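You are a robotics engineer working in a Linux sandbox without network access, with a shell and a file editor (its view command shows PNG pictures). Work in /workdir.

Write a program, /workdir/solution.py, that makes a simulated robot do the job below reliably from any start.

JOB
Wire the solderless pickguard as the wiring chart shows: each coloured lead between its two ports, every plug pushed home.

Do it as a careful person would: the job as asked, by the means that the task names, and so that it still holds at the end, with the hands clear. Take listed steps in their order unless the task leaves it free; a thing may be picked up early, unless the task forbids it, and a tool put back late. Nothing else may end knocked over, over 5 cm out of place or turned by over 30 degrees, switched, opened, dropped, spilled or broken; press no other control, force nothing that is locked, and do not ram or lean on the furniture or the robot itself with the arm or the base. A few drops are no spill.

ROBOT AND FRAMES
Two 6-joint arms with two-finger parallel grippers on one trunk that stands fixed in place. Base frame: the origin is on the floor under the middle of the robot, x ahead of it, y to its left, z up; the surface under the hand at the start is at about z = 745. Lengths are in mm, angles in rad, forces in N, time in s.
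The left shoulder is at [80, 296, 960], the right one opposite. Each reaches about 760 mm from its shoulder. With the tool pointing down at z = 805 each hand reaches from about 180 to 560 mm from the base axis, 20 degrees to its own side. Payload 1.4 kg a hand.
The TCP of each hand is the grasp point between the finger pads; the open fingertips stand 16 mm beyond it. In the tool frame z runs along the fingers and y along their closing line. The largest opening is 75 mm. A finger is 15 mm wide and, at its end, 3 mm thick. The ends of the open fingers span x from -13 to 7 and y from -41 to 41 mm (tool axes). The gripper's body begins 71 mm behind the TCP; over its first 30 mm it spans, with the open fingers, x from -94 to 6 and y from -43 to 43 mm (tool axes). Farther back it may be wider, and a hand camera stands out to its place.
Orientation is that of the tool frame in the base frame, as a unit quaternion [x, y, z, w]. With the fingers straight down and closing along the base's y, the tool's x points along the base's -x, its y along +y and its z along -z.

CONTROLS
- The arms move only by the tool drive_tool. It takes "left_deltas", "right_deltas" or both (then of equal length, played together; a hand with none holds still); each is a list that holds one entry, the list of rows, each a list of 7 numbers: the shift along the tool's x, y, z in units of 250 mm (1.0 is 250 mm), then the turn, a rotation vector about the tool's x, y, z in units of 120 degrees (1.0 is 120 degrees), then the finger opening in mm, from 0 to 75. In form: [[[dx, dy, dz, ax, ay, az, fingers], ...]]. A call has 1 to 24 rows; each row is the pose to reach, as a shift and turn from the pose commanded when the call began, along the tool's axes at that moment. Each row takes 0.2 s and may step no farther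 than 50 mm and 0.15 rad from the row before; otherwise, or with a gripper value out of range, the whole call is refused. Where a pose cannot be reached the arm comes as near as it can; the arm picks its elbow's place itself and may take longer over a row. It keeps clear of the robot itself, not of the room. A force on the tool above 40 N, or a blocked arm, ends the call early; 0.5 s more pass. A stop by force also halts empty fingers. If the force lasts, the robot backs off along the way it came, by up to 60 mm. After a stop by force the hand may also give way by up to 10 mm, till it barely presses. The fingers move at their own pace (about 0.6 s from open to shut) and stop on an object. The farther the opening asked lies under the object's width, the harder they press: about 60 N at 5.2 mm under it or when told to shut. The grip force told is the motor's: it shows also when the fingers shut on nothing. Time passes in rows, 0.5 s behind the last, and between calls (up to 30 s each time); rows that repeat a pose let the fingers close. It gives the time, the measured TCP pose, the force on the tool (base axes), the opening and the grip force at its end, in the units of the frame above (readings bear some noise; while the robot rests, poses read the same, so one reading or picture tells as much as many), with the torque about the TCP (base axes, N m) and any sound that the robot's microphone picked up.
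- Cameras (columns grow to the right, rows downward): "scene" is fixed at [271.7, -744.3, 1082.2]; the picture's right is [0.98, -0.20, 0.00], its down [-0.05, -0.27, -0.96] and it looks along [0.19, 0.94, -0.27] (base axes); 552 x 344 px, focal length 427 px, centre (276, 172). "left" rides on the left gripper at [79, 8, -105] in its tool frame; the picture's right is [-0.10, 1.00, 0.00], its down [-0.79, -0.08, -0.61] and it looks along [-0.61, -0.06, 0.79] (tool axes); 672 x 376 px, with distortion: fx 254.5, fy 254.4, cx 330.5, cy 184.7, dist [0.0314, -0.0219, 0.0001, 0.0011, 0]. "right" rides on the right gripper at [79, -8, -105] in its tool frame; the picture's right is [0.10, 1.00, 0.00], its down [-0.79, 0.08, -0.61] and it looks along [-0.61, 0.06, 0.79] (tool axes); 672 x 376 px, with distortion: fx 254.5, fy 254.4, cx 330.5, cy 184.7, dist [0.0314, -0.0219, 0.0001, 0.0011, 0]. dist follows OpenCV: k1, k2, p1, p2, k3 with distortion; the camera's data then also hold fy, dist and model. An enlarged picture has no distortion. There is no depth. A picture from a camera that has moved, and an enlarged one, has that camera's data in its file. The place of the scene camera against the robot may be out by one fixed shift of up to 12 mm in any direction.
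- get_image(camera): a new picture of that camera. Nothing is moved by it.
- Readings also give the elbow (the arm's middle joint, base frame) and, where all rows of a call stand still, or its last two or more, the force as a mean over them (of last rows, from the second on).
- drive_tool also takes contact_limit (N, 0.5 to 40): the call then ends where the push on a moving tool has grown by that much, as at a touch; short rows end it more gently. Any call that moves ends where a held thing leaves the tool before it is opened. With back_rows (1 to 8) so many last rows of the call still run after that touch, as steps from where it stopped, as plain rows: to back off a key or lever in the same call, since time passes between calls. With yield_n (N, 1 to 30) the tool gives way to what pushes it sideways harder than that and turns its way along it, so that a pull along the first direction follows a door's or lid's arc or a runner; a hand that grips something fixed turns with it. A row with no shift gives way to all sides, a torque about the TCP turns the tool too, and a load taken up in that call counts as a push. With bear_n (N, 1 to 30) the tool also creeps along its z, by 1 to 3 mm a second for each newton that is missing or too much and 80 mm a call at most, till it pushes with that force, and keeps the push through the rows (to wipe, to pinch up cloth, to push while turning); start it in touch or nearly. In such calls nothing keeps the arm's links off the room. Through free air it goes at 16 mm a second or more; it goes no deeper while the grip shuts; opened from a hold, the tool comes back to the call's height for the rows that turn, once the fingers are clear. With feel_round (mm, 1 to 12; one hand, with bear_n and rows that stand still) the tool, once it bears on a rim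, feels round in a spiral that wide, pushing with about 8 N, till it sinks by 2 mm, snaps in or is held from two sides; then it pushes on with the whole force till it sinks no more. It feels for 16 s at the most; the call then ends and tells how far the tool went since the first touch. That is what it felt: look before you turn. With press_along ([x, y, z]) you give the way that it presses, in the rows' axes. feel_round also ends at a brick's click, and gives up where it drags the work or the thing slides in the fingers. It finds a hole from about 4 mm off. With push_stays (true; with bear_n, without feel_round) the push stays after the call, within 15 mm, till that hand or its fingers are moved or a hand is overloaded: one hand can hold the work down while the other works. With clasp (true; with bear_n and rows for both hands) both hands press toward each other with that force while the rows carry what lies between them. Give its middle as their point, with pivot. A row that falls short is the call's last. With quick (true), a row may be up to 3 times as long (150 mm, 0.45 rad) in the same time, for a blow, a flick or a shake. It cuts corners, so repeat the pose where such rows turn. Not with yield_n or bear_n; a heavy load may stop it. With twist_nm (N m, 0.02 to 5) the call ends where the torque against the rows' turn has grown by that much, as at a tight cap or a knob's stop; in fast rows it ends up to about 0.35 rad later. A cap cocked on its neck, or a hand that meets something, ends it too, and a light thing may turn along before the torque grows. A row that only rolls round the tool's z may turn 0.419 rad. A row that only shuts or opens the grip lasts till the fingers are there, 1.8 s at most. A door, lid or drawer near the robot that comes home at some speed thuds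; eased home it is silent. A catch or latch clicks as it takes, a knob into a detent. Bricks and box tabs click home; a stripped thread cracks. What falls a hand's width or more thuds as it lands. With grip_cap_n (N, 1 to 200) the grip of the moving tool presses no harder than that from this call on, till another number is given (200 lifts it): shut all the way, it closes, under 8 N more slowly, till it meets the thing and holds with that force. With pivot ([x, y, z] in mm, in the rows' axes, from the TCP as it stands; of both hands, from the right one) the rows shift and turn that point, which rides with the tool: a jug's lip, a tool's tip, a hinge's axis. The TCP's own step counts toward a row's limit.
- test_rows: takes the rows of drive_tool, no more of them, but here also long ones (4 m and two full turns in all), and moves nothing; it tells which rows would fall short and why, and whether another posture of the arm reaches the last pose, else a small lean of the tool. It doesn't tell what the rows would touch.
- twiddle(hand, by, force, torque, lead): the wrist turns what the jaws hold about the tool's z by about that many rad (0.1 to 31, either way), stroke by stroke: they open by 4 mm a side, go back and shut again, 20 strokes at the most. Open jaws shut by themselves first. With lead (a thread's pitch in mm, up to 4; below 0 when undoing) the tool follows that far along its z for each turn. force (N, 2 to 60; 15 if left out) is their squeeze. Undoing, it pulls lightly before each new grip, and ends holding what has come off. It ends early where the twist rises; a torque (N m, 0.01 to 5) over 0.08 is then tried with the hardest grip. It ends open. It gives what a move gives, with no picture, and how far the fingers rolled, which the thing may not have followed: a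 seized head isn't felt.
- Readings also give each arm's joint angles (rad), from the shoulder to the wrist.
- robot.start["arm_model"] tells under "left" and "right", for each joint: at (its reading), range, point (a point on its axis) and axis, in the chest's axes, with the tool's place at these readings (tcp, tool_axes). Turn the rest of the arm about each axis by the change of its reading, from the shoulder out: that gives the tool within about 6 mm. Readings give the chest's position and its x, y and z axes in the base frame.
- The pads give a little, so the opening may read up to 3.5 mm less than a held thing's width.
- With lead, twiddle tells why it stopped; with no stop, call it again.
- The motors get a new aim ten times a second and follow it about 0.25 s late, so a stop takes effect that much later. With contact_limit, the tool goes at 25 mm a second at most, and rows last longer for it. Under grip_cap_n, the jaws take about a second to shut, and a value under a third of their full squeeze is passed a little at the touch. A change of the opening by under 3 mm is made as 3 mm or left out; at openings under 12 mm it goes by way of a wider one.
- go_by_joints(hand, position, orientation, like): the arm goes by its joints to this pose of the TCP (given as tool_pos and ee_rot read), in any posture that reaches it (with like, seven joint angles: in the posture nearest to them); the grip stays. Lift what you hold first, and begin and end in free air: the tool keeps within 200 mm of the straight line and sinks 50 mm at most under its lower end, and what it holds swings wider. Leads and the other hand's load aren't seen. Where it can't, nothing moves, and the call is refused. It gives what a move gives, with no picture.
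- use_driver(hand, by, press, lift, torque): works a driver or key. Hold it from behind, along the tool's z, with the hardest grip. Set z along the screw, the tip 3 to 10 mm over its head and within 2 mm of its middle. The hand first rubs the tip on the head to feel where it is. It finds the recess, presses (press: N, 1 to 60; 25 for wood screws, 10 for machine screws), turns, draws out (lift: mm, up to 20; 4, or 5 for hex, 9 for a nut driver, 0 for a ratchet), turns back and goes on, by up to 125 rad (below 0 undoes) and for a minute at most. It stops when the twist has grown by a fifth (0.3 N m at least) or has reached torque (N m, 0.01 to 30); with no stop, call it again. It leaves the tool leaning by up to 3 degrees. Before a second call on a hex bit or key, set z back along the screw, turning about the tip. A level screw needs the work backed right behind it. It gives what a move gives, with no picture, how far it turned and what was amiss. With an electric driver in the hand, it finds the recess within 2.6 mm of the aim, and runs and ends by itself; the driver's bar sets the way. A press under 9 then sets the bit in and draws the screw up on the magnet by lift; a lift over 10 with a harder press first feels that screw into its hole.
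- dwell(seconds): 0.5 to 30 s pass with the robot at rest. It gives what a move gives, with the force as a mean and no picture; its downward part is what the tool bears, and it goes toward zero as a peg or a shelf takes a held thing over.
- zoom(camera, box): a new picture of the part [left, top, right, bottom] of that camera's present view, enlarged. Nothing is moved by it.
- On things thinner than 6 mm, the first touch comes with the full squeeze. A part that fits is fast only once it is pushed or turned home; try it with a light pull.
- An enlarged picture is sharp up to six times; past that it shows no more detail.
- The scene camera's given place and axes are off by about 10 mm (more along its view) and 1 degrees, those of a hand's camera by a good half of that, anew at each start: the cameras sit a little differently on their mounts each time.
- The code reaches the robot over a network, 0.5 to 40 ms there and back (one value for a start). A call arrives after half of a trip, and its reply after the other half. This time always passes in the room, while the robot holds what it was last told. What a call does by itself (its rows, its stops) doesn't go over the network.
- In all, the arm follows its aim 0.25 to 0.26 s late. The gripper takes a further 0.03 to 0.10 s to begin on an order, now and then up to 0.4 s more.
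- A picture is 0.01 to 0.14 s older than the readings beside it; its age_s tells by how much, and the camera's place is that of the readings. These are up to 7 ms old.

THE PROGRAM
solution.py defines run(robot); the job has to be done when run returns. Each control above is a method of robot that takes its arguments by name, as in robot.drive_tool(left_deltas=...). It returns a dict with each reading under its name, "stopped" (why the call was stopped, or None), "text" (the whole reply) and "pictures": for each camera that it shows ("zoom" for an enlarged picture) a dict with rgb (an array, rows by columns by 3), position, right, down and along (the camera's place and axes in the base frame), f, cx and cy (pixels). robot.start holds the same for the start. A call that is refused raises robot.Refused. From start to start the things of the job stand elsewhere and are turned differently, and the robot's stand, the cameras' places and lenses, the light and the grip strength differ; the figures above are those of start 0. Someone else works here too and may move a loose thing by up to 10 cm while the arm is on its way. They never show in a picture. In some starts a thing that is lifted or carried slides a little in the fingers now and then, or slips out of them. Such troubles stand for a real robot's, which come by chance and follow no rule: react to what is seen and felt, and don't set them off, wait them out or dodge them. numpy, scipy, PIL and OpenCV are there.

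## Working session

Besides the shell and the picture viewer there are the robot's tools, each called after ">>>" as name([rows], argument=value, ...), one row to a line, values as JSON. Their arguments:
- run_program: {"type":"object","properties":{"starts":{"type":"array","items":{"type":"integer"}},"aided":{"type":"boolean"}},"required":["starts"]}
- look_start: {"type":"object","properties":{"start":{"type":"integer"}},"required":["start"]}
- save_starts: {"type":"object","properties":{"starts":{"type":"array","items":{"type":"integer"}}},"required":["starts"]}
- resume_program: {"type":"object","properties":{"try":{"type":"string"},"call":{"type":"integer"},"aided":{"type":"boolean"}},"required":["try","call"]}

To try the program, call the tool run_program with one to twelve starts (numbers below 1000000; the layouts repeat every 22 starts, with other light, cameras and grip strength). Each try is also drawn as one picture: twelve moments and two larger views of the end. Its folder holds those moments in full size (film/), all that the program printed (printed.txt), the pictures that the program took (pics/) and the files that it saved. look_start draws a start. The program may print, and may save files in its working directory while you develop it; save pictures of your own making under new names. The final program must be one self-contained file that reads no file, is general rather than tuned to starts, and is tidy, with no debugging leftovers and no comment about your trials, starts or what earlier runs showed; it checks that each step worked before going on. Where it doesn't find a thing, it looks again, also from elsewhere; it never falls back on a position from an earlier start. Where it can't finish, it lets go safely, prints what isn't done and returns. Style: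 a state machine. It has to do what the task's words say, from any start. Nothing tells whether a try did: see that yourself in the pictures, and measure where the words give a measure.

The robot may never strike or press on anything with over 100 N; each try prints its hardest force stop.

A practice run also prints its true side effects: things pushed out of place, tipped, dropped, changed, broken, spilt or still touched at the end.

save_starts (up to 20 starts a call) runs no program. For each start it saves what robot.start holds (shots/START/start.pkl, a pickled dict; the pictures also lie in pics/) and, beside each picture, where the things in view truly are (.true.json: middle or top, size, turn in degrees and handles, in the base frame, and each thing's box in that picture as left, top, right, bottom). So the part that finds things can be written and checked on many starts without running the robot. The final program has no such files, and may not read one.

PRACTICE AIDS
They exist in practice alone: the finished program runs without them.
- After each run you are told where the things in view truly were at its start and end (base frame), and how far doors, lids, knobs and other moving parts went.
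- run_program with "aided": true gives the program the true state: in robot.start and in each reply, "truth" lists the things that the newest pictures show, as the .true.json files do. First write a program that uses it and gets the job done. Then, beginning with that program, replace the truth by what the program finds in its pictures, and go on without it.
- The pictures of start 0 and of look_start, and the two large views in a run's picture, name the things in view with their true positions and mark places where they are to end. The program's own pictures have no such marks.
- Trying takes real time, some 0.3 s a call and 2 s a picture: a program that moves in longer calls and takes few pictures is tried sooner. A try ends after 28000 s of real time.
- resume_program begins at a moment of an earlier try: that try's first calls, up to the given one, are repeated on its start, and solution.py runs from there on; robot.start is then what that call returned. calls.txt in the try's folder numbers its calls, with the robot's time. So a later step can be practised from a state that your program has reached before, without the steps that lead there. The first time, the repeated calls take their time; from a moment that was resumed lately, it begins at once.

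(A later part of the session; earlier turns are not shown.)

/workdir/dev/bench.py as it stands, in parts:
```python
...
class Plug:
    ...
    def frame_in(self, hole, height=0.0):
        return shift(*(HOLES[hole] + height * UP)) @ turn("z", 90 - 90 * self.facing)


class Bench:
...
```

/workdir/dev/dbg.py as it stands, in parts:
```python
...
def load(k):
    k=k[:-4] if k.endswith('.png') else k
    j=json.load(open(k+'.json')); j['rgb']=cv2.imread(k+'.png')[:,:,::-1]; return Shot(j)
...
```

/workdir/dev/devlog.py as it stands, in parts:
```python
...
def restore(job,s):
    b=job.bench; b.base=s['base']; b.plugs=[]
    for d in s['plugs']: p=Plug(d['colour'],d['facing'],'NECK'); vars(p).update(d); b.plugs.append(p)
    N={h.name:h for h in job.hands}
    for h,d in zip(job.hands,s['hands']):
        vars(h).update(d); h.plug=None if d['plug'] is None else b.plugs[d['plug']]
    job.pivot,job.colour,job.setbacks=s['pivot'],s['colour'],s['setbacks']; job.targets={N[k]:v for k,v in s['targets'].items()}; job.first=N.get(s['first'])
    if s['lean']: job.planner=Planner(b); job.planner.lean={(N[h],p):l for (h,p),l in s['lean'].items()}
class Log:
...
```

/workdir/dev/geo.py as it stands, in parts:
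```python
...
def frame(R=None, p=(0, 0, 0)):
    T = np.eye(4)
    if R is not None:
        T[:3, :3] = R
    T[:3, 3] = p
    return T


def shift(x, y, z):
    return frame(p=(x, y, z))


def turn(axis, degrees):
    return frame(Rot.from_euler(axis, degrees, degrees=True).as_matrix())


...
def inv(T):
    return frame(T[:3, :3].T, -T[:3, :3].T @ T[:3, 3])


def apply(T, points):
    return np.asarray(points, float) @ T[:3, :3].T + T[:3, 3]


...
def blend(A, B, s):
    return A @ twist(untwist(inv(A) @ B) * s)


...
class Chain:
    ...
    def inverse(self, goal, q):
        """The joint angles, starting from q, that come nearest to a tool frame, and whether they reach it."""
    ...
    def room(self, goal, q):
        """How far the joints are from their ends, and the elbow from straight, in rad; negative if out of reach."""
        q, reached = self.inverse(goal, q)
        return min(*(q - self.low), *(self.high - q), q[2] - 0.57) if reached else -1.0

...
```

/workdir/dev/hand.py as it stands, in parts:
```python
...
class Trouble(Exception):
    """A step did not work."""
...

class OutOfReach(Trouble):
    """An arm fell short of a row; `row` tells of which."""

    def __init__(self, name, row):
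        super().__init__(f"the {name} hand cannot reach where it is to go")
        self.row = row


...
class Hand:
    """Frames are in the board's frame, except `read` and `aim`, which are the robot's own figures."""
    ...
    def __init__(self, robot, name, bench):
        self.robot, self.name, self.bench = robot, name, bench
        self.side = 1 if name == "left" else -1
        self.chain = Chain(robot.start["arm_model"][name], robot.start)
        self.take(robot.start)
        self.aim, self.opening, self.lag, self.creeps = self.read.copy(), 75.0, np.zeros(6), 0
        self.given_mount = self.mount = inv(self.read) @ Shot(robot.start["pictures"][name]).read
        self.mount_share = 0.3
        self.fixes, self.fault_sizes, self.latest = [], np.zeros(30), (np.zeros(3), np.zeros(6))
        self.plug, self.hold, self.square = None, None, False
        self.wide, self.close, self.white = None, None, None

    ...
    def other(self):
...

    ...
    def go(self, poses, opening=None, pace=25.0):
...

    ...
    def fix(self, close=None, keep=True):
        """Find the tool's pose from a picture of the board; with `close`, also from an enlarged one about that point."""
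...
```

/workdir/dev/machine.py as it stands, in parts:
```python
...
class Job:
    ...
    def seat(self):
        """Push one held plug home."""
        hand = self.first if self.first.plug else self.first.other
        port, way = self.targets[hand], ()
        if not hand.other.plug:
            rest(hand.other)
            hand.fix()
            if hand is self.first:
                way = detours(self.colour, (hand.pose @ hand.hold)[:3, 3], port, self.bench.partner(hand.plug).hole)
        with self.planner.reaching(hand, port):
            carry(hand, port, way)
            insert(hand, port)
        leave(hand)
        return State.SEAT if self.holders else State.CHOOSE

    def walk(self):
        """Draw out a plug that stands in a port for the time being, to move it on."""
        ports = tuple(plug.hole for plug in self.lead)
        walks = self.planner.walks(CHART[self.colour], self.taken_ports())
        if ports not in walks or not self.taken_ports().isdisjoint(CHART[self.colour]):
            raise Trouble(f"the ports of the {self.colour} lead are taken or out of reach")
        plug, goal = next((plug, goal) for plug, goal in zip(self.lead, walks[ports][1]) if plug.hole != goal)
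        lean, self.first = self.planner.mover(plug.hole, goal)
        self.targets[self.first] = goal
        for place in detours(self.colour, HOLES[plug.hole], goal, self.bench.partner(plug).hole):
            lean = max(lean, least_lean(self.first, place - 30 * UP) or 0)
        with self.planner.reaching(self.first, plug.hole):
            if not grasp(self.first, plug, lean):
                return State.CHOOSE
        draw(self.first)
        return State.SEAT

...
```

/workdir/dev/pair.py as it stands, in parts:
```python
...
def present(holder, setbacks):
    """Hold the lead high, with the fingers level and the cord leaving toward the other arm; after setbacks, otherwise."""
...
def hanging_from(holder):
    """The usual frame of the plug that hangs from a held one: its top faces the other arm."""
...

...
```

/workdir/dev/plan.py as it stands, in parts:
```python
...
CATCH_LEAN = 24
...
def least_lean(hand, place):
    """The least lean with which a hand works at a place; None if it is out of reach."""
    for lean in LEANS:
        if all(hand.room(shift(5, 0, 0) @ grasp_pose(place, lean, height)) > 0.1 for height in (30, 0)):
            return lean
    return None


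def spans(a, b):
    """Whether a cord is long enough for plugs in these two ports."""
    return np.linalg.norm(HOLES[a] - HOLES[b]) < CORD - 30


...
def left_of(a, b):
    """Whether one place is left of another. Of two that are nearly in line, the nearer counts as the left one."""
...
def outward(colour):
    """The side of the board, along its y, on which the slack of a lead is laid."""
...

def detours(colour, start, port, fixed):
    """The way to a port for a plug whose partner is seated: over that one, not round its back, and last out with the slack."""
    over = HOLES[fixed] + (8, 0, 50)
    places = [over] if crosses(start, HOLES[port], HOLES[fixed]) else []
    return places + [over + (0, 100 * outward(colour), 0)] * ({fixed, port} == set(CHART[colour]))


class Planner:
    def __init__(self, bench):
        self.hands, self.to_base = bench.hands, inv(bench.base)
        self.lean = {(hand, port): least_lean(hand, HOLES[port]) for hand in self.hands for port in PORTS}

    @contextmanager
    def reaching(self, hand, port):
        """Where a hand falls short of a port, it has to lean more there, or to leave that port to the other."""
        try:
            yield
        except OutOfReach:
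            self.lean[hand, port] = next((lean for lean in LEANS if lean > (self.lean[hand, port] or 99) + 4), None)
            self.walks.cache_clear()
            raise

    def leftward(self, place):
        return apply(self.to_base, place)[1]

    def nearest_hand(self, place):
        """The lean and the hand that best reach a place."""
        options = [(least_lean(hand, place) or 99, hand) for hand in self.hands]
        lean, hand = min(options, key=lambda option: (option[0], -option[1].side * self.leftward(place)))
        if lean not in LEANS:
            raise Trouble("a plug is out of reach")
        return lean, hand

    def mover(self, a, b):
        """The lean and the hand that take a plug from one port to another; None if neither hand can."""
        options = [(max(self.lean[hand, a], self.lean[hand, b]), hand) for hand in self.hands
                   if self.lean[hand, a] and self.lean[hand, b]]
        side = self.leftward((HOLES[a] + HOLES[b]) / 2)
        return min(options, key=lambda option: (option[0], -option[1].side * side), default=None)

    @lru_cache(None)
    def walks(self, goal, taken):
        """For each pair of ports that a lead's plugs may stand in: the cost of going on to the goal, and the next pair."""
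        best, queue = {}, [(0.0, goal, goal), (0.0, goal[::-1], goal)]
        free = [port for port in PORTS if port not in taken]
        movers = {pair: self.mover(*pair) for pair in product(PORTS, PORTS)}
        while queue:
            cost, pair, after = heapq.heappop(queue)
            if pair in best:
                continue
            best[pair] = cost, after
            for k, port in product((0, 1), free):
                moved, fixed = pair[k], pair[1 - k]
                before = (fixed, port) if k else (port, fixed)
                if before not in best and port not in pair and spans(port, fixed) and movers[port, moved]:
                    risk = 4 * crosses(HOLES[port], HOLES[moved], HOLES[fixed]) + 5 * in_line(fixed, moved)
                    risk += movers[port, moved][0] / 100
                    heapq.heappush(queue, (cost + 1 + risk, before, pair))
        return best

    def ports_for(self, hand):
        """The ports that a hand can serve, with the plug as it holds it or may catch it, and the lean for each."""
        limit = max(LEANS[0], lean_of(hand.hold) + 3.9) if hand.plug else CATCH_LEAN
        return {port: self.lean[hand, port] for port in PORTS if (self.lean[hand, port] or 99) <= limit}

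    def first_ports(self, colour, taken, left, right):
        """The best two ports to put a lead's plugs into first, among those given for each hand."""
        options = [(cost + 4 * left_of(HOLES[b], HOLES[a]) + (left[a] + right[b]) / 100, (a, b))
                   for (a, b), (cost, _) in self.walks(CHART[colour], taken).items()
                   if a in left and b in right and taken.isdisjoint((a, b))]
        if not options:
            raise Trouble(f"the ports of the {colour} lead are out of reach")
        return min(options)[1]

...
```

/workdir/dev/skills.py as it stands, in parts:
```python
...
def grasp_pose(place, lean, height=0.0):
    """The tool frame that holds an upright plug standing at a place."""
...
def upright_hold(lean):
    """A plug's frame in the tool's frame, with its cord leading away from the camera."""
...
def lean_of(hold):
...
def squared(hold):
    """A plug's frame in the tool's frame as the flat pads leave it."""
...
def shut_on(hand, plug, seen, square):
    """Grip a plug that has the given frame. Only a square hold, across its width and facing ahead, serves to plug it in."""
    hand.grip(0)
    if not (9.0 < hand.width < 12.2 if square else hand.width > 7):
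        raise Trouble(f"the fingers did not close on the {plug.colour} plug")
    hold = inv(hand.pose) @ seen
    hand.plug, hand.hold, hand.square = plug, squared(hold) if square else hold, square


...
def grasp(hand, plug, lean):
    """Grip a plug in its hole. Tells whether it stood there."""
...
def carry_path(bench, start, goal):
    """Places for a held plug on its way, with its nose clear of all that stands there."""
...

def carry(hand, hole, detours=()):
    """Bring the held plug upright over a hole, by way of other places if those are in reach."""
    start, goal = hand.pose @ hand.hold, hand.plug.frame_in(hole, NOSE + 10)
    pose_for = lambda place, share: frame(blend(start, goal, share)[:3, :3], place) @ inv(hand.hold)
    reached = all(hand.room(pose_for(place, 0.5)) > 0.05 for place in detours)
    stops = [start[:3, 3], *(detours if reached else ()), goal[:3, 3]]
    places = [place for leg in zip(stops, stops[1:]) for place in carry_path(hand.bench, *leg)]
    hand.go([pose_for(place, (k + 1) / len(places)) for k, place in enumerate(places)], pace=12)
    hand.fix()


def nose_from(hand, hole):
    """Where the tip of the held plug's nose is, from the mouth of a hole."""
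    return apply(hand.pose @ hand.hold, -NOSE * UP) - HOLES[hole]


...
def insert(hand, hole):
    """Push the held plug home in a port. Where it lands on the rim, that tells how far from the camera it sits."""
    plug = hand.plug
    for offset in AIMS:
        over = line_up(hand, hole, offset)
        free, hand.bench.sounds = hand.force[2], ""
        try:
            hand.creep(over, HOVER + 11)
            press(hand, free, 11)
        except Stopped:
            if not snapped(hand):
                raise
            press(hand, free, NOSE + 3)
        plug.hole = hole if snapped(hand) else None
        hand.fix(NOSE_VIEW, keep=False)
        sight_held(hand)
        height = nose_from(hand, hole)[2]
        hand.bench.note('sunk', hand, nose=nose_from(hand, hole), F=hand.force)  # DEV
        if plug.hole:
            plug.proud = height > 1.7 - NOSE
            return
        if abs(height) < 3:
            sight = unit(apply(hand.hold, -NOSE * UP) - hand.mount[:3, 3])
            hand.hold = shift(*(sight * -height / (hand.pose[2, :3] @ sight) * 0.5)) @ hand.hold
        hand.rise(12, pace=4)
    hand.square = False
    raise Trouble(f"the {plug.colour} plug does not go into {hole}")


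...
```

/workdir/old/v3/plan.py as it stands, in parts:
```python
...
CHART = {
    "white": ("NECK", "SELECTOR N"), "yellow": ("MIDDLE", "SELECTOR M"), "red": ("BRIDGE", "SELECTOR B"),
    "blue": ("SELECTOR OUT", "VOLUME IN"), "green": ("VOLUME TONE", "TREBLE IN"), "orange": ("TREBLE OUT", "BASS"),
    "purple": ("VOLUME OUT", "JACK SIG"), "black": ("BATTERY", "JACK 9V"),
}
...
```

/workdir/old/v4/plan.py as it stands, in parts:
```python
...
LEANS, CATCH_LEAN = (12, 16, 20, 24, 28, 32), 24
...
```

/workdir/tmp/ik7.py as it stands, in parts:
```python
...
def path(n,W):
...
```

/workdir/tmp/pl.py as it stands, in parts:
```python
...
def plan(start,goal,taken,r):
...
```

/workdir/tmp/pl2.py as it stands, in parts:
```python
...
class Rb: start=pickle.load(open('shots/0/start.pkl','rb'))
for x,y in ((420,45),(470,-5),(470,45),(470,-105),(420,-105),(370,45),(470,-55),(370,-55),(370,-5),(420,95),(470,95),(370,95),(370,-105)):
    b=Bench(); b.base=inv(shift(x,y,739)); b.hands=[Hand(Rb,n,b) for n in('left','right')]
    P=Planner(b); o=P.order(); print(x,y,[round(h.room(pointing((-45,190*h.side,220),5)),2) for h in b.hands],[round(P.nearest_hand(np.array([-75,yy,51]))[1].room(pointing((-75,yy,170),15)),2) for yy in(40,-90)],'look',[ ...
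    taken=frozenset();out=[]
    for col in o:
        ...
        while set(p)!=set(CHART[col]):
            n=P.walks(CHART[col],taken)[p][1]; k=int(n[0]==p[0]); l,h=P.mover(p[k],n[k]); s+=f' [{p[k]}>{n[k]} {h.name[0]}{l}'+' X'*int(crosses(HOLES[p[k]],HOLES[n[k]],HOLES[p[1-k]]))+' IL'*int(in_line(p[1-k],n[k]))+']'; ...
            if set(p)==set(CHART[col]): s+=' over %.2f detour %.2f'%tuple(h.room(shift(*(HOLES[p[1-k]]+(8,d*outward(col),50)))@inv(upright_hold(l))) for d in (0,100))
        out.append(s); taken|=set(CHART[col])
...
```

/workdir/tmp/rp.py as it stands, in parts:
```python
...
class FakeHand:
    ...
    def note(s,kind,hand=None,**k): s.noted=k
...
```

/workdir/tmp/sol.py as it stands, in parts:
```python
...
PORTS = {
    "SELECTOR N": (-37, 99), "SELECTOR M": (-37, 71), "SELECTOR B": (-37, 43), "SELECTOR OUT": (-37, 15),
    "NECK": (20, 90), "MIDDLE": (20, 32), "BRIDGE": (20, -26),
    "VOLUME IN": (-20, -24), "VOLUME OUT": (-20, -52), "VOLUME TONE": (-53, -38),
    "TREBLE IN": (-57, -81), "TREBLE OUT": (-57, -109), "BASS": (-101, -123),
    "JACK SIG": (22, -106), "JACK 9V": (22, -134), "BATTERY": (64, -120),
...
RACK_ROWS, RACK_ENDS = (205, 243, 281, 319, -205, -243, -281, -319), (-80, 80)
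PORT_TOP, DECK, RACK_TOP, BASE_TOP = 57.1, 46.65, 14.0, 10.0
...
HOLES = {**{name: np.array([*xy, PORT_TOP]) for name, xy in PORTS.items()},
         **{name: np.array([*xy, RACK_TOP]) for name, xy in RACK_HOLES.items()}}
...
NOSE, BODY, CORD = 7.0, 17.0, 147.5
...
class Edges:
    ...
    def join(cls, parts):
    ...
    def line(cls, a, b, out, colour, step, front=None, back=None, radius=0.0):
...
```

```bash
cd /workdir; sed -i 's/q\[2\] - 0.57) if reached/(q[2] - 0.5) \/ 3) if reached/' dev/geo.py; python - <<'E'
p='tmp/pl2.py'; s=open(p).read()
s=s.replace("for x,y in ((420,45),","for x,y in [(x+float(sys.argv[1]),y+float(sys.argv[2])*np.sign(y-10)) for x,y in ((420,45),").replace(",(470,95),(370,95),(370,-105)):",")]:")
open(p,'w').write(s)
E
python tmp/pl2.py 0 0| sed 's/np.float64//g' | cut -c1-220;  python tmp/pl2.py 15 12 2>&1| sed 's/np.float64//g' | cut -c1-220
```

```text
420.0 45.0 [(0.34), (0.29)] [(0.42), (0.37)] look [[(0.51), (0.47), (0.38), (0.38)], [(0.5), (0.44), (0.34), (0.27)]]
     white NECK@12/BRIDGE@12 [BRIDGE>SELECTOR N l12 X] over 0.32 detour 0.38
     black VOLUME OUT@12/BATTERY@12 [VOLUME OUT>JACK 9V r12 X] over 0.15 detour 0.26
470.0 -5.0 [(0.23), (0.24)] [(0.29), (0.36)] look [[(0.44), (0.42), (0.27), (0.24)], [(0.44), (0.43), (0.27), (0.26)]]
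     orange VOLUME TONE@12/JACK SIG@12 [VOLUME TONE>TREBLE OUT r12] [JACK SIG>BASS r12] over 0.35 detour 0.42
     black VOLUME OUT@24/BATTERY@16 [VOLUME OUT>JACK 9V r12 X] over 0.03 detour 0.15
     white NECK@12/SELECTOR OUT@12 [SELECTOR OUT>SELECTOR N l12 X] over 0.15 detour 0.25
470.0 45.0 [(0.26), (0.2)] [(0.35), (0.3)] look [[(0.44), (0.45), (0.28), (0.3)], [(0.43), (0.39), (0.24), (0.18)]]
     white NECK@12/SELECTOR OUT@20 [SELECTOR OUT>SELECTOR N l12 X] over 0.21 detour 0.28
     yellow MIDDLE@12/VOLUME OUT@12 [VOLUME OUT>SELECTOR M l12 X] over 0.14 detour 0.25
     black VOLUME OUT@12/BATTERY@20 [VOLUME OUT>JACK 9V r12 X] over -1.00 detour 0.11
470.0 -105.0 [(0.1), (0.27)] [(0.33), (0.43)] look [[(0.41), (0.32), (0.19), (-0.01)], [(0.42), (0.47), (0.28), (0.35)]]
435.0 57.0 [(0.32), (0.26)] [(0.41), (0.34)] look [[(0.49), (0.48), (0.35), (0.37)], [(0.48), (0.41), (0.31), (0.23)]]
     white NECK@12/SELECTOR OUT@16 [SELECTOR OUT>SELECTOR N l12 X] over 0.30 detour 0.36
     yellow MIDDLE@12/VOLUME IN@12 [VOLUME IN>SELECTOR M l12 X] over 0.25 detour 0.33
     black VOLUME OUT@12/BATTERY@12 [VOLUME OUT>JACK 9V r12 X] over 0.07 detour 0.21
485.0 -17.0 [(0.19), (0.21)] [(0.24), (0.35)] look [[(0.42), (0.39), (0.22), (0.19)], [(0.42), (0.41), (0.24), (0.24)]]
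     orange VOLUME TONE@16/JACK SIG@12 [VOLUME TONE>TREBLE OUT r12] [JACK SIG>BASS r12] over 0.34 detour 0.40
     black VOLUME TONE@16/JACK SIG@12 [VOLUME TONE>BRIDGE r16] [JACK SIG>BATTERY r16] [BRIDGE>JACK 9V r16 X] over 0.08 detour 0.17
     purple VOLUME TONE@16/JACK SIG@12 [VOLUME TONE>VOLUME OUT r12] over 0.15 detour 0.23
     white NECK@12/SELECTOR OUT@12 [SELECTOR OUT>SELECTOR N l12 X] over 0.07 detour 0.21
485.0 57.0 [(0.23), (0.14)] [(0.34), (0.26)] look [[(0.42), (0.44), (0.25), (0.29)], [(0.41), (0.35), (0.19), (0.11)]]
     white NECK@12/SELECTOR OUT@24 [SELECTOR OUT>SELECTOR N l12 X] over 0.18 detour 0.25
     yellow MIDDLE@12/VOLUME TONE@12 [VOLUME TONE>SELECTOR M l12 X] over 0.10 detour 0.22
     red SELECTOR B@12/VOLUME TONE@12 [VOLUME TONE>BRIDGE l20] over 0.35 detour 0.42
     black VOLUME OUT@12/BATTERY@24 [WAIT 20 [0.19 0.25 0.18]] [VOLUME OUT>JACK 9V r16 X] over -1.00 detour 0.11
485.0 -117.0 [(0.0), (0.24)] [(0.32), (0.42)] look [[(0.38), (0.28), (0.12), -1.0], [(0.4), (0.45), (0.25), (0.33)]]
Traceback (most recent call last):
  File "/workdir/tmp/pl2.py", line 11, in <module>
    p=P.first_ports(col,taken,*map(P.ports_for,b.hands))
  File "/workdir/dev/plan.py", line 119, in first_ports
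    raise Trouble(f"the ports of the {colour} lead are out of reach")
hand.Trouble: the ports of the blue lead are out of reachTraceback (most recent call last):
  File "/workdir/tmp/pl2.py", line 11, in <module>
    p=P.first_ports(col,taken,*map(P.ports_for,b.hands))
  File "/workdir/dev/plan.py", line 119, in first_ports
    raise Trouble(f"the ports of the {colour} lead are out of reach")
hand.Trouble: the ports of the blue lead are out of reach
```

```bash
cd /workdir; sed -i 's/(q\[2\] - 0.5) \/ 3) if reached/q[2] - 0.57) if reached/' dev/geo.py; python - <<'E'
p='dev/plan.py'; s=open(p).read()
s=s.replace('''    """The least lean with which a hand works at a place; None if it is out of reach."""
    for lean in LEANS:
        if all(hand.room(shift(5, 0, 0) @ grasp_pose(place, lean, height)) > 0.1 for height in (30, 0)):
            return lean
    return None
''','''    """The least lean with which a hand works at a place with ease, else at all; None if it is out of reach."""
    for lean in LEANS:
        room = min(hand.room(shift(5, 0, 0) @ grasp_pose(place, lean, height)) for height in (30, 0))
        if room > (0.23 if lean < CATCH_LEAN else 0.08):
            return lean
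    return None


def strain(lean):
    """The cost of working at a port, in moves of a plug. An arm that has to lean far is stretched, and aims badly."""
    return lean / 100 + 2.5 * (lean >= CATCH_LEAN)
''')
s=s.replace("risk += movers[port, moved][0] / 100","risk += strain(movers[port, moved][0])")
s=s.replace("(left[a] + right[b]) / 100, (a, b))","strain(left[a]) + strain(right[b]), (a, b))")
open(p,'w').write(s)
p='tmp/pl2.py'; s=open(p).read()
s=s.replace("    taken=frozenset()","    print('     racks',[P.nearest_hand(HOLES[f'rack -80 {r:+d}'])[0] for r in RACK_ROWS])\n    taken=frozenset()")
open(p,'w').write(s)
E
python tmp/pl2.py 0 0| sed 's/np.float64//g; s/ \[(.*//' | cut -c1-220;  python tmp/pl2.py 12 10 2>&1| sed 's/np.float64//g; s/ \[(.*//' | cut -c1-220
```

```text
420.0 45.0
     racks [12, 12, 12, 12, 12, 12, 12, 12]
     white NECK@12/BRIDGE@12 [BRIDGE>SELECTOR N l12 X] over 0.66 detour 0.74
     black VOLUME OUT@12/BATTERY@12 [VOLUME OUT>JACK 9V r12 X] over 0.38 detour 0.60
470.0 -5.0
     racks [12, 12, 12, 12, 12, 12, 12, 12]
     orange VOLUME TONE@12/JACK SIG@12 [VOLUME TONE>TREBLE OUT r12] [JACK SIG>BASS r12] over 0.69 detour 0.77
     black TREBLE IN@20/JACK 9V@12 [TREBLE IN>BATTERY r16 IL] over 0.65 detour 0.74
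     purple VOLUME TONE@12/JACK SIG@12 [VOLUME TONE>VOLUME OUT r12] over 0.47 detour 0.60
     white NECK@12/SELECTOR OUT@12 [SELECTOR OUT>SELECTOR N l12 X] over 0.38 detour 0.59
470.0 45.0
     racks [12, 12, 12, 12, 12, 12, 12, 12]
     white NECK@12/SELECTOR OUT@20 [SELECTOR OUT>SELECTOR N l12 X] over 0.53 detour 0.62
     yellow MIDDLE@12/VOLUME OUT@12 [VOLUME OUT>SELECTOR M l12 X] over 0.34 detour 0.58
     red SELECTOR B@12/VOLUME OUT@12 [VOLUME OUT>BRIDGE l16] over 0.72 detour 0.83
     black VOLUME OUT@12/BATTERY@20 [VOLUME OUT>JACK 9V r12 X] over -1.00 detour 0.27
470.0 -105.0
     racks [12, 12, 12, 12, 12, 12, 12, 12]
     orange SELECTOR M@12/BRIDGE@12 [SELECTOR M>VOLUME IN r12] [BRIDGE>JACK SIG r12] [VOLUME IN>TREBLE OUT r12] [JACK SIG>BASS r12] over 0.77 detour 0.80
     black SELECTOR M@12/BRIDGE@12 [SELECTOR M>VOLUME IN r12] [BRIDGE>JACK SIG r12] [VOLUME IN>BRIDGE r12] [JACK SIG>BATTERY r12] [BRIDGE>JACK 9V r12 X] over 0.39 detour 0.44
     purple SELECTOR M@12/BRIDGE@12 [SELECTOR M>VOLUME IN r12] [BRIDGE>JACK SIG r12] [VOLUME IN>VOLUME OUT r12] over 0.60 detour 0.63
     green SELECTOR M@12/BRIDGE@12 [SELECTOR M>SELECTOR OUT r12] [BRIDGE>TREBLE IN r12] [SELECTOR OUT>VOLUME TONE r12] over 0.76 detour 0.80
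420.0 -105.0
     racks [12, 12, 12, 12, 12, 12, 12, 12]
     orange NECK@12/BRIDGE@12 [NECK>VOLUME IN r12] [BRIDGE>JACK SIG r12] [VOLUME IN>TREBLE OUT r12] [JACK SIG>BASS r12] over 0.84 detour 0.85
     black NECK@12/BRIDGE@12 [NECK>VOLUME IN r12] [BRIDGE>JACK SIG r12] [VOLUME IN>BRIDGE r12] [JACK SIG>BATTERY r12] [BRIDGE>JACK 9V r12 X] over 0.63 detour 0.65
     purple NECK@12/BRIDGE@12 [NECK>VOLUME IN r12] [BRIDGE>JACK SIG r12] [VOLUME IN>VOLUME OUT r12] over 0.72 detour 0.75
     green SELECTOR OUT@16/TREBLE IN@12 [SELECTOR OUT>VOLUME TONE r12] over 0.82 detour 0.85
370.0 45.0
     racks [12, 12, 12, 12, 12, 12, 12, 12]
     white NECK@12/BRIDGE@12 [BRIDGE>SELECTOR N l12 X] over 0.75 detour 0.82
470.0 -55.0
     racks [12, 12, 12, 12, 12, 12, 12, 12]
     orange SELECTOR B@12/BRIDGE@12 [SELECTOR B>VOLUME IN r12] [BRIDGE>JACK SIG r12] [VOLUME IN>TREBLE OUT r12] [JACK SIG>BASS r12] over 0.74 detour 0.79
     black SELECTOR B@12/BRIDGE@12 [SELECTOR B>VOLUME IN r12] [BRIDGE>JACK SIG r12] [VOLUME IN>BRIDGE r12] [JACK SIG>BATTERY r12] [BRIDGE>JACK 9V r12 X] over 0.27 detour 0.44
     purple SELECTOR B@12/BRIDGE@12 [SELECTOR B>VOLUME IN r12] [BRIDGE>JACK SIG r12] [VOLUME IN>VOLUME OUT r12] over 0.56 detour 0.63
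     green SELECTOR OUT@16/TREBLE IN@12 [SELECTOR OUT>VOLUME TONE r12] over 0.72 detour 0.78
370.0 -55.0
     racks [12, 12, 12, 12, 12, 12, 12, 12]
     orange VOLUME IN@12/JACK SIG@12 [VOLUME IN>TREBLE OUT r12] [JACK SIG>BASS r12] over 0.84 detour 0.82
     black VOLUME OUT@12/BATTERY@12 [VOLUME OUT>JACK 9V r12 X] over 0.71 detour 0.76
370.0 -5.0
     racks [12, 12, 12, 12, 12, 12, 12, 12]
     black BRIDGE@12/BATTERY@12 [BRIDGE>JACK 9V r12 X] over 0.66 detour 0.75
420.0 95.0
     racks [12, 12, 12, 12, 12, 12, 12, 12]
     white NECK@12/SELECTOR OUT@20 [SELECTOR OUT>SELECTOR N l12 X] over 0.71 detour 0.75
     yellow MIDDLE@12/VOLUME OUT@12 [VOLUME OUT>SELECTOR M l12 X] over 0.65 detour 0.74
     red SELECTOR B@12/VOLUME OUT@12 [VOLUME OUT>BRIDGE l12] over 0.76 detour 0.83
432.0 55.0
     racks [12, 12, 12, 12, 12, 12, 12, 12]
     white NECK@12/SELECTOR OUT@12 [SELECTOR OUT>SELECTOR N l12 X] over 0.65 detour 0.72
     yellow MIDDLE@12/SELECTOR OUT@12 [SELECTOR OUT>SELECTOR M l12 X] over 0.57 detour 0.69
     black VOLUME OUT@12/BATTERY@12 [VOLUME OUT>JACK 9V r12 X] over 0.20 detour 0.55
482.0 -15.0
     racks [12, 12, 12, 12, 12, 12, 12, 12]
     orange VOLUME TONE@16/JACK SIG@12 [VOLUME TONE>TREBLE OUT r12] [JACK SIG>BASS r12] over 0.68 detour 0.76
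     black VOLUME TONE@16/JACK SIG@12 [VOLUME TONE>BRIDGE r16] [JACK SIG>BATTERY r16] [BRIDGE>JACK 9V r16 X] over 0.19 detour 0.46
     purple VOLUME TONE@16/JACK SIG@12 [VOLUME TONE>VOLUME OUT r12] over 0.40 detour 0.57
     white NECK@12/SELECTOR OUT@12 [SELECTOR OUT>SELECTOR N l12 X] over 0.19 detour 0.54
482.0 55.0
     racks [12, 12, 12, 12, 12, 12, 12, 12]
     white MIDDLE@12/VOLUME TONE@12 [VOLUME TONE>SELECTOR OUT l12] [MIDDLE>NECK l12] [SELECTOR OUT>SELECTOR N l12 X] over 0.50 detour 0.59
     yellow MIDDLE@12/VOLUME TONE@12 [VOLUME TONE>SELECTOR M l12 X] over 0.27 detour 0.55
     red SELECTOR B@12/VOLUME TONE@12 [VOLUME TONE>BRIDGE l20] over 0.82 detour 0.92
     black VOLUME OUT@12/BATTERY@24 [VOLUME OUT>JACK 9V r16 X] over -1.00 detour 0.31
482.0 -115.0
     racks [12, 12, 12, 12, 12, 12, 12, 12]
Traceback (most recent call last):
  File "/workdir/tmp/pl2.py", line 12, in <module>
    p=P.first_ports(col,taken,*map(P.ports_for,b.hands))
  File "/workdir/dev/plan.py", line 125, in first_ports
    raise Trouble(f"the ports of the {colour} lead are out of reach")
hand.Trouble: the ports of the blue lead are out of reach
```

```bash
cd /workdir; cat > tmp/el3.py <<'E'
import pickle,glob,numpy as np,sys,re
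sys.path.insert(0,'/workdir/dev')
from geo import *
np.set_printoptions(precision=1,suppress=True,linewidth=200)
rows=[]
for f in sorted(glob.glob('runs/03[01]_*/log.pkl')):
    ev=pickle.load(open(f,'rb'))
    for e in ev:
        if e['kind']=='line': line=e
        if e['kind']=='push': push=e
        if e['kind']=='held': H=e['hold']
        if e['kind']=='sunk':
            s=1 if e['hand']=='left' else -1
            d=lambda A,B:np.degrees(Rot.from_matrix(A[:3,:3]@B[:3,:3].T).as_rotvec())*(s,1,s)
            rows.append((e['joints'][2],e['nose'][2],push['force'],*d(line['pose']@H,np.eye(4)),*d(push['read'],line['read']),*d(e['pose']@H,np.eye(4)),*((apply(push['pose']@H,(0,0,-7))-apply(line['pose']@H,(0,0,-7)))*(1,s,1))))
r=np.array(rows,float)
B=[0.6,0.75,0.85,1.0,1.2,1.5,3]
for a,b in zip(B,B[1:]):
    m=(r[:,0]>=a)&(r[:,0]<b)
    for nm,k in(('ok ',m&(r[:,1]<-4)),('bad',m&(r[:,1]>=-4))):
        print(a,b,nm,k.sum(),'F',r[k,2].mean().round(),'line tilt',r[k,3:6].mean(0),r[k,3:6].std(0),'push turn',r[k,6:9].mean(0),r[k,6:9].std(0),'after',r[k,9:12].mean(0),'nose shift',r[k,12:].mean(0))
E
python tmp/el3.py
```

```text
0.6 0.75 ok  8 F 20.0 line tilt [ 0.1 -0.5  0.1] [0.1 1.4 0.1] push turn [-0.3 -0.1 -0.5] [0.2 0.7 0.1] after [-0.1 -0.5 -0.4] nose shift [ -0.9  -0.1 -14.8]
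0.6 0.75 bad 9 F 27.0 line tilt [-0.1 -0.2  0.1] [0.1 0.8 0.2] push turn [ 0.3 -0.2 -0.8] [0.3 0.6 0.2] after [ 0.  -0.3 -0.8] nose shift [ -1.2   1.3 -11.6]
0.75 0.85 ok  49 F 20.0 line tilt [ 0.  -0.1  0. ] [0.2 1.1 0.1] push turn [-0.1 -0.  -0.4] [0.3 0.6 0.2] after [-0.2 -0.1 -0.4] nose shift [ -1.1   0.1 -14.2]
0.75 0.85 bad 12 F 27.0 line tilt [ 0.1 -0.3 -0. ] [0.2 1.  0.1] push turn [ 0.1 -0.8 -0.6] [0.4 0.9 0.1] after [ 0.  -0.9 -0.7] nose shift [ -0.4   0.6 -10.3]
0.85 1.0 ok  55 F 20.0 line tilt [ 0.  -0.3  0. ] [0.1 0.9 0.1] push turn [-0.2  0.  -0.4] [0.3 0.5 0.2] after [-0.3 -0.2 -0.3] nose shift [ -1.1   0.  -14.5]
0.85 1.0 bad 4 F 26.0 line tilt [ 0.  -0.  -0.1] [0.1 1.1 0.2] push turn [-0.  -0.5 -0.3] [0.1 0.3 0.3] after [-0.1 -0.4 -0.5] nose shift [ 0.3  0.2 -9.5]
1.0 1.2 ok  49 F 20.0 line tilt [ 0.  -0.1 -0. ] [0.2 0.8 0.1] push turn [-0.2  0.1 -0.3] [0.3 0.3 0.2] after [-0.3 -0.  -0.2] nose shift [ -1.3  -0.  -13.9]
1.0 1.2 bad 2 F 27.0 line tilt [-0.1 -0.5  0.1] [0.  0.1 0.2] push turn [ 0.3  0.3 -0.3] [0.3 0.3 0.3] after [-0.2 -0.7 -0.2] nose shift [ -0.5   1.  -10.5]
1.2 1.5 ok  91 F 21.0 line tilt [ 0.   0.1 -0. ] [0.2 0.8 0.1] push turn [-0.1  0.1 -0.3] [0.3 0.3 0.2] after [-0.3  0.1 -0.2] nose shift [ -1.2   0.  -13.3]
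1.2 1.5 bad 10 F 27.0 line tilt [-0.  -0.2 -0. ] [0.2 0.5 0.1] push turn [ 0.   0.2 -0.2] [0.2 0.5 0.2] after [-0.3 -0.3 -0.2] nose shift [-0.6  0.2 -9.1]
1.5 3 ok  145 F 22.0 line tilt [ 0.  0. -0.] [0.2 0.8 0.1] push turn [-0.1  0.2 -0.2] [0.2 0.3 0.2] after [-0.2  0.1 -0.2] nose shift [ -1.2   0.2 -12.9]
1.5 3 bad 12 F 27.0 line tilt [ 0.  -0.3  0. ] [0.2 0.8 0.1] push turn [ 0.2  0.1 -0.1] [0.4 0.4 0.2] after [ 0.  -0.6 -0. ] nose shift [-1.   1.9 -7.8]
```

```bash
cd /workdir; sed -i 's/q\[2\] - 0.57) if reached/(q[2] - 0.45) \/ 2) if reached/' dev/geo.py; cat > tmp/ln.py <<'E'
import sys,pickle; sys.path.insert(0,'/workdir/dev')
from machine import *
class Rb: start=pickle.load(open('shots/0/start.pkl','rb'))
for x,y in ((470,-105),(420,-105),(470,-55),(370,-55),(470,-5),(370,-5),(370,45),(420,45),(420,95),(470,45)):
    b=Bench(); b.base=inv(shift(x,y,739)); b.hands=[Hand(Rb,n,b) for n in('left','right')]
    print(x,y)
    for h in b.hands:
        o=[]
        for p in PORTS:
            r=[min(h.room(shift(5,0,0)@grasp_pose(HOLES[p],l,z)) for z in(30,0))*2+.45 for l in(12,24)]
            if r[0]<.8 and r[1]>.55: o.append('%s %.2f/%.2f'%(p,max(0,r[0]),r[1]))
        print('  ',h.name[0],'; '.join(o))
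E
python tmp/ln.py
```

```text
470 -105
   l SELECTOR B 0.43/1.03; SELECTOR OUT 0.00/0.79; NECK 0.00/0.95
   r NECK 0.55/1.13
420 -105
   l SELECTOR OUT 0.72/1.11; MIDDLE 0.00/0.89; VOLUME IN 0.00/0.58; VOLUME TONE 0.00/0.68
   r 
470 -55
   l SELECTOR OUT 0.75/1.18; NECK 0.75/1.23; MIDDLE 0.00/0.89; VOLUME IN 0.00/0.75; VOLUME TONE 0.00/0.88
   r SELECTOR N 0.71/1.15; NECK 0.00/0.79; MIDDLE 0.64/1.17
370 -55
   l BRIDGE 0.76/1.14; TREBLE IN 0.75/1.05; TREBLE OUT 0.00/0.76; BASS 0.00/0.79
   r 
470 -5
   l MIDDLE 0.69/1.19; BRIDGE 0.00/0.83; VOLUME IN 0.67/1.14; VOLUME OUT 0.00/0.95; TREBLE IN 0.00/0.97; TREBLE OUT 0.00/0.68; BASS 0.00/0.86
   r SELECTOR N 0.00/0.73; SELECTOR M 0.00/1.00; SELECTOR B 0.77/1.19; MIDDLE 0.00/0.86; BRIDGE 0.72/1.21; BATTERY 0.75/1.26
370 -5
   l JACK SIG 0.00/0.88
   r NECK 0.71/1.11
370 45
   l JACK 9V 0.64/1.07; BATTERY 0.00/0.92
   r SELECTOR N 0.00/0.89; NECK 0.00/0.58; MIDDLE 0.80/1.16
420 45
   l JACK SIG 0.00/0.98; JACK 9V 0.00/0.71
   r SELECTOR M 0.00/0.89; SELECTOR B 0.74/1.12; MIDDLE 0.00/0.85
420 95
   l JACK 9V 0.66/1.13; BATTERY 0.00/0.93
   r SELECTOR B 0.00/0.61; SELECTOR OUT 0.00/0.94; BRIDGE 0.00/0.92; VOLUME IN 0.77/1.15; BATTERY 0.74/1.22
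470 45
   l BRIDGE 0.61/1.15; TREBLE OUT 0.72/1.13
   r SELECTOR B 0.00/0.80; SELECTOR OUT 0.47/1.04; BRIDGE 0.00/0.92; VOLUME IN 0.74/1.19; BATTERY 0.00/1.09
```

```bash
cd /workdir; cat > tmp/el4.py <<'E'
import pickle,glob,numpy as np,sys,re
sys.path.insert(0,'/workdir/dev')
from machine import *
np.set_printoptions(precision=2,suppress=True,linewidth=200)
rows=[]
for f in sorted(glob.glob('runs/0[23][0-9]_*/log.pkl')):
    if int(f.split('/')[1][:3])<26: continue
    ev=pickle.load(open(f,'rb'))
    for e in ev:
        if e['kind']=='held': H=e['hold']
        if e['kind']=='sunk': rows.append((e['joints'][2],lean_of(H),e['nose'][2]<-4))
r=np.array(rows,float)
for la,lb in((0,14),(14,18),(18,22),(22,26),(26,40)):
    print(la,lb,end=': ')
    for a,b in((0,.75),(.75,.85),(.85,1.1),(1.1,3)):
        m=(r[:,0]>=a)&(r[:,0]<b)&(r[:,1]>=la)&(r[:,1]<lb); print('%3d/%3d'%(r[m,2].sum(),m.sum()),end='  ')
    print()
class Rb: start=pickle.load(open('shots/0/start.pkl','rb'))
b=Bench(); b.base=inv(shift(420,0,739)); b.hands=[Hand(Rb,n,b) for n in('left','right')]
for h in b.hands:
  for hl in (12,24):
    h.hold=upright_hold(hl); h.go_base=lambda poses,**k: setattr(h,'P',poses[0]); present(h,0)
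    h.read=h.P; h.joints=h.chain.inverse(h.P,h.joints)[0]; u=hanging_from(h)
    print(h.name,hl,[[round(h.other.room(u@inv(upright_hold(l))@shift(0,0,-k)),2) for k in(0,70)] for l in(12,24,28,32)])
E
python tmp/el4.py | sed 's/np.float64//g'
```

```text
0 14:   1/  1   18/ 18   59/ 61  250/272  
14 18:   2/  2    6/  6   10/ 11    3/  4  
18 22:   2/  3   15/ 19   10/ 10    1/  1  
22 26:   3/ 11   10/ 18    7/  8    0/  0  
26 40:   0/  0    0/  0    0/  1    0/  0  
left 12 [[(0.67), (0.83)], [(0.51), (0.35)], [(0.38), (0.19)], [(0.26), (0.03)]]
left 24 [[(0.68), (0.83)], [(0.5), (0.33)], [(0.37), (0.17)], [(0.24), (0.02)]]
right 12 [[(0.67), (0.83)], [(0.51), (0.35)], [(0.38), (0.19)], [(0.26), (0.03)]]
right 24 [[(0.68), (0.83)], [(0.5), (0.33)], [(0.37), (0.17)], [(0.24), (0.02)]]
```

```bash
cd /workdir; sed -i 's/(q\[2\] - 0.45) \/ 2) if reached/q[2] - 0.5) if reached/' dev/geo.py; python - <<'E'
def edit(p,*pairs):
    s=open(p).read()
    for a,b in pairs:
        assert a in s,(p,a)
        s=s.replace(a,b)
    open(p,'w').write(s)
open('/workdir/tmp/ed.py','w').write('''def edit(p,*pairs):
    p='/workdir/dev/'+p; s=open(p).read()
    for a,b in pairs:
        if isinstance(a,tuple): i=s.index(a[0]); j=s.index(a[1],i) if a[1] else len(s); s=s[:i]+b+s[j:]; continue
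        assert s.count(a)==1,(p,a,s.count(a))
        s=s.replace(a,b)
    open(p,'w').write(s)
''')
import sys; sys.path.insert(0,'/workdir/tmp')
from ed import edit
edit('plan.py',
('(0.23 if lean < CATCH_LEAN else 0.08)','(0.2 if lean < CATCH_LEAN else 0.1)'),
(('def strain(lean):','def spans('),''),
(('def detours(','class Planner'),'''def lifted_way(colour, start, port, fixed):
    """The way to a port for a plug whose partner is seated: so high that the cord does not drag round other plugs.

    A plug that ends up as the outer one goes out with the slack before it comes in.
    """
    outer = {fixed, port} == set(CHART[colour]) and left_of(HOLES[port], HOLES[fixed]) == (outward(colour) > 0)
    end = HOLES[fixed] + (8, 100 * outward(colour), 0) if outer else HOLES[port]
    places = np.linspace(start, end, 7)
    apart = np.linalg.norm((places - HOLES[fixed])[:, :2], axis=1)
    places[:, 2] = PORT_TOP + np.sqrt(np.maximum((CORD - 42) ** 2 - apart ** 2, 35 ** 2))
    return places


'''),
(('        self.lean = {(hand, port)','    def leftward'),'''        self.lean = {(hand, port): least_lean(hand, HOLES[port]) for hand in self.hands for port in PORTS}
        self.misses = Counter()

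    @contextmanager
    def trying(self, hand, port):
        """A hand that falls short of a port has to lean more there. One that misses it had better use another."""
        try:
            yield
        except OutOfReach:
            self.lean[hand, port] = next((lean for lean in LEANS if lean > (self.lean[hand, port] or 99) + 4), None)
            self.walks.cache_clear()
            raise
        except Missed:
            self.misses[hand, port] += 1
            self.walks.cache_clear()
            raise

    def strain(self, hand, port, lean):
        """The cost of plugging into a port, in moves of a plug. An arm that has to lean far aims badly."""
        return lean / 100 + 1.5 * (lean >= CATCH_LEAN) + 3 * self.misses[hand, port]

'''),
(('    def mover(','    @lru_cache'),'''    def mover(self, a, b):
        """The strain, the lean and the hand that take a plug from one port to another; None if neither hand can."""
        leans = {hand: max(self.lean[hand, a], self.lean[hand, b]) for hand in self.hands
                 if self.lean[hand, a] and self.lean[hand, b]}
        options = [(self.strain(hand, b, lean), lean, hand) for hand, lean in leans.items()]
        side = self.leftward((HOLES[a] + HOLES[b]) / 2)
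        return min(options, key=lambda option: (option[0], -option[2].side * side), default=None)

'''),
('''                    risk += strain(movers[port, moved][0])
                    heapq.heappush(queue, (cost + 1 + risk, before, pair))''','''                    heapq.heappush(queue, (cost + 1 + movers[port, moved][0] + risk, before, pair))'''),
('and the lean for each."""','and the strain of each."""'),
('''        return {port: self.lean[hand, port] for port in PORTS if (self.lean[hand, port] or 99) <= limit}''',
'''        leans = {port: self.lean[hand, port] or 99 for port in PORTS}
        return {port: self.strain(hand, port, lean) for port, lean in leans.items() if lean <= limit}'''),
('strain(left[a]) + strain(right[b])','left[a] + right[b]'))
edit('hand.py',('class OutOfReach(Trouble):','''class Missed(Trouble):
    """A plug did not go into its port."""


class OutOfReach(Trouble):'''),
('self.plug, self.hold, self.square = None, None, False','self.plug, self.hold, self.square, self.missed = None, None, False, False'))
edit('skills.py',
('''    hand.square = False
    raise Trouble(f"the {plug.colour} plug does not''','''    hand.square, hand.missed = not hand.missed, True
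    raise Missed(f"the {plug.colour} plug does not'''),
('hand.plug, hand.hold, hand.square = plug, squared(hold) if square else hold, square','hand.plug, hand.hold, hand.square, hand.missed = plug, squared(hold) if square else hold, square, False'),
(('def carry(hand','def nose_from'),'''def carry(hand, hole, way=()):
    """Bring the held plug upright over a hole, by way of other places. Up there it is tilted, if the arm needs that."""
    start, goal = hand.pose @ hand.hold, hand.plug.frame_in(hole, NOSE + 10)
    for tilt in (0, 10, 20, 30):
        stops = [frame(goal[:3, :3], place) @ turn("y", -tilt) for place in way]
        stops = [stop for stop in stops if hand.room(stop @ inv(hand.hold)) > 0.12]
        if len(stops) == len(way):
            break
    poses = []
    for a, b in zip((start, *stops), (*stops, goal)):
        places = carry_path(hand.bench, a[:3, 3], b[:3, 3])
        poses += [frame(blend(a, b, (k + 1) / len(places))[:3, :3], place) @ inv(hand.hold) for k, place in enumerate(places)]
    hand.bench.note('carry', hand, tilt=tilt, stops=len(stops), of=len(way))  # DEV
    hand.go(poses, pace=12)
    hand.fix()


'''))
edit('machine.py',
('way = detours(','way = lifted_way('),
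('with self.planner.reaching(hand, port)','with self.planner.trying(hand, port)'),
(('        lean, self.first = self.planner.mover','            if not grasp(self.first'),'''        _, lean, self.first = self.planner.mover(plug.hole, goal)
        self.targets[self.first] = goal
        with self.planner.trying(self.first, plug.hole):
'''))
edit('devlog.py',("job.planner.lean={(N[h],p):l for (h,p),l in s['lean'].items()}","pass"))
s=open('tmp/pl2.py').read()
s=s.replace("l,h=P.mover(p[k],n[k]);","_,l,h=P.mover(p[k],n[k]); W=lifted_way(col,HOLES[p[k]],n[k],p[1-k]); T=next((t for t in(0,10,20,30) if all(h.room(shift(*w)@turn('y',-t)@inv(upright_hold(l)))>.12 for w in W)),'NO');")
s=s.replace("{h.name[0]}{l}'+","{h.name[0]}{l}+{T}'+")
s='\n'.join(l for l in s.split('\n') if "' over %.2f" not in l and 'racks' not in l)
open('tmp/pl2.py','w').write(s)
E
python tmp/pl2.py 0 0| sed 's/np.float64//g; s/ \[(.*//' | cut -c1-220;  python tmp/pl2.py 12 10 2>&1| sed 's/np.float64//g; s/ \[(.*//' | cut -c1-220
```

```text
420.0 45.0
     white NECK@12/BRIDGE@12 [BRIDGE>SELECTOR N l12+0 X]
     black VOLUME OUT@12/BATTERY@12 [VOLUME OUT>JACK 9V r12+0 X]
470.0 -5.0
     black VOLUME OUT@20/BATTERY@12 [VOLUME OUT>JACK 9V r12+0 X]
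     white NECK@12/SELECTOR B@12 [SELECTOR B>SELECTOR N l12+0 X]
470.0 45.0
     white NECK@12/SELECTOR OUT@16 [SELECTOR OUT>SELECTOR N l12+0 X]
     yellow MIDDLE@12/VOLUME IN@12 [VOLUME IN>SELECTOR M l12+0 X]
     black VOLUME OUT@12/BATTERY@16 [VOLUME OUT>JACK 9V r12+0 X]
470.0 -105.0
     orange SELECTOR M@12/BRIDGE@12 [SELECTOR M>VOLUME IN r12+0] [BRIDGE>JACK SIG r12+0] [VOLUME IN>TREBLE OUT r12+0] [JACK SIG>BASS r12+0]
     black SELECTOR M@12/BRIDGE@12 [SELECTOR M>VOLUME IN r12+0] [BRIDGE>JACK SIG r12+0] [VOLUME IN>BRIDGE r12+0] [JACK SIG>BATTERY r12+0] [BRIDGE>JACK 9V r12+0 X]
     purple SELECTOR M@12/BRIDGE@12 [SELECTOR M>VOLUME IN r12+0] [BRIDGE>JACK SIG r12+0] [VOLUME IN>VOLUME OUT r12+0]
     green SELECTOR OUT@24/TREBLE IN@12 [SELECTOR OUT>VOLUME TONE r12+0]
420.0 -105.0
     orange VOLUME TONE@24/JACK SIG@12 [VOLUME TONE>TREBLE OUT r12+0] [JACK SIG>BASS r12+0]
     black VOLUME TONE@24/JACK SIG@12 [VOLUME TONE>BRIDGE r12+0] [JACK SIG>BATTERY r12+0] [BRIDGE>JACK 9V r12+0 X]
     purple VOLUME TONE@24/JACK SIG@12 [VOLUME TONE>VOLUME OUT r12+0]
     green SELECTOR OUT@12/TREBLE IN@12 [SELECTOR OUT>VOLUME TONE r12+0]
370.0 45.0
     
470.0 -55.0
     orange VOLUME TONE@20/JACK SIG@12 [VOLUME TONE>TREBLE OUT r12+0] [JACK SIG>BASS r12+0]
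     black VOLUME TONE@20/JACK SIG@12 [VOLUME TONE>BRIDGE r12+0] [JACK SIG>BATTERY r12+0] [BRIDGE>JACK 9V r12+0 X]
     purple VOLUME TONE@20/JACK SIG@12 [VOLUME TONE>VOLUME OUT r12+0]
370.0 -55.0
     black BRIDGE@12/BATTERY@12 [BRIDGE>JACK 9V r12+0 X]
370.0 -5.0
     black BRIDGE@12/BATTERY@12 [BRIDGE>JACK 9V r12+0 X]
420.0 95.0
     white NECK@12/BRIDGE@20 [BRIDGE>SELECTOR N l12+0 X]
     yellow MIDDLE@12/VOLUME IN@12 [VOLUME IN>SELECTOR M l12+0 X]
432.0 55.0
     white NECK@12/SELECTOR OUT@12 [SELECTOR OUT>SELECTOR N l12+0 X]
     black VOLUME OUT@12/BATTERY@12 [VOLUME OUT>JACK 9V r12+0 X]
482.0 -15.0
     orange VOLUME TONE@16/JACK SIG@12 [VOLUME TONE>TREBLE OUT r12+0] [JACK SIG>BASS r12+0]
     black VOLUME OUT@24/BATTERY@16 [VOLUME OUT>JACK 9V r12+0 X]
     purple VOLUME TONE@16/JACK SIG@12 [VOLUME TONE>VOLUME OUT r12+0]
     white NECK@12/SELECTOR B@12 [SELECTOR B>SELECTOR N l12+0 X]
482.0 55.0
     white NECK@12/SELECTOR OUT@24 [SELECTOR OUT>SELECTOR N l12+0 X]
     yellow MIDDLE@12/VOLUME OUT@12 [VOLUME OUT>SELECTOR M l12+0 X]
     red SELECTOR B@12/VOLUME OUT@12 [VOLUME OUT>BRIDGE l16+0]
     black VOLUME OUT@12/BATTERY@20 [VOLUME OUT>JACK 9V r12+10 X]
482.0 -115.0
Traceback (most recent call last):
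  File "/workdir/tmp/pl2.py", line 11, in <module>
    p=P.first_ports(col,taken,*map(P.ports_for,b.hands))
  File "/workdir/dev/plan.py", line 136, in first_ports
    raise Trouble(f"the ports of the {colour} lead are out of reach")
hand.Trouble: the ports of the blue lead are out of reach
```

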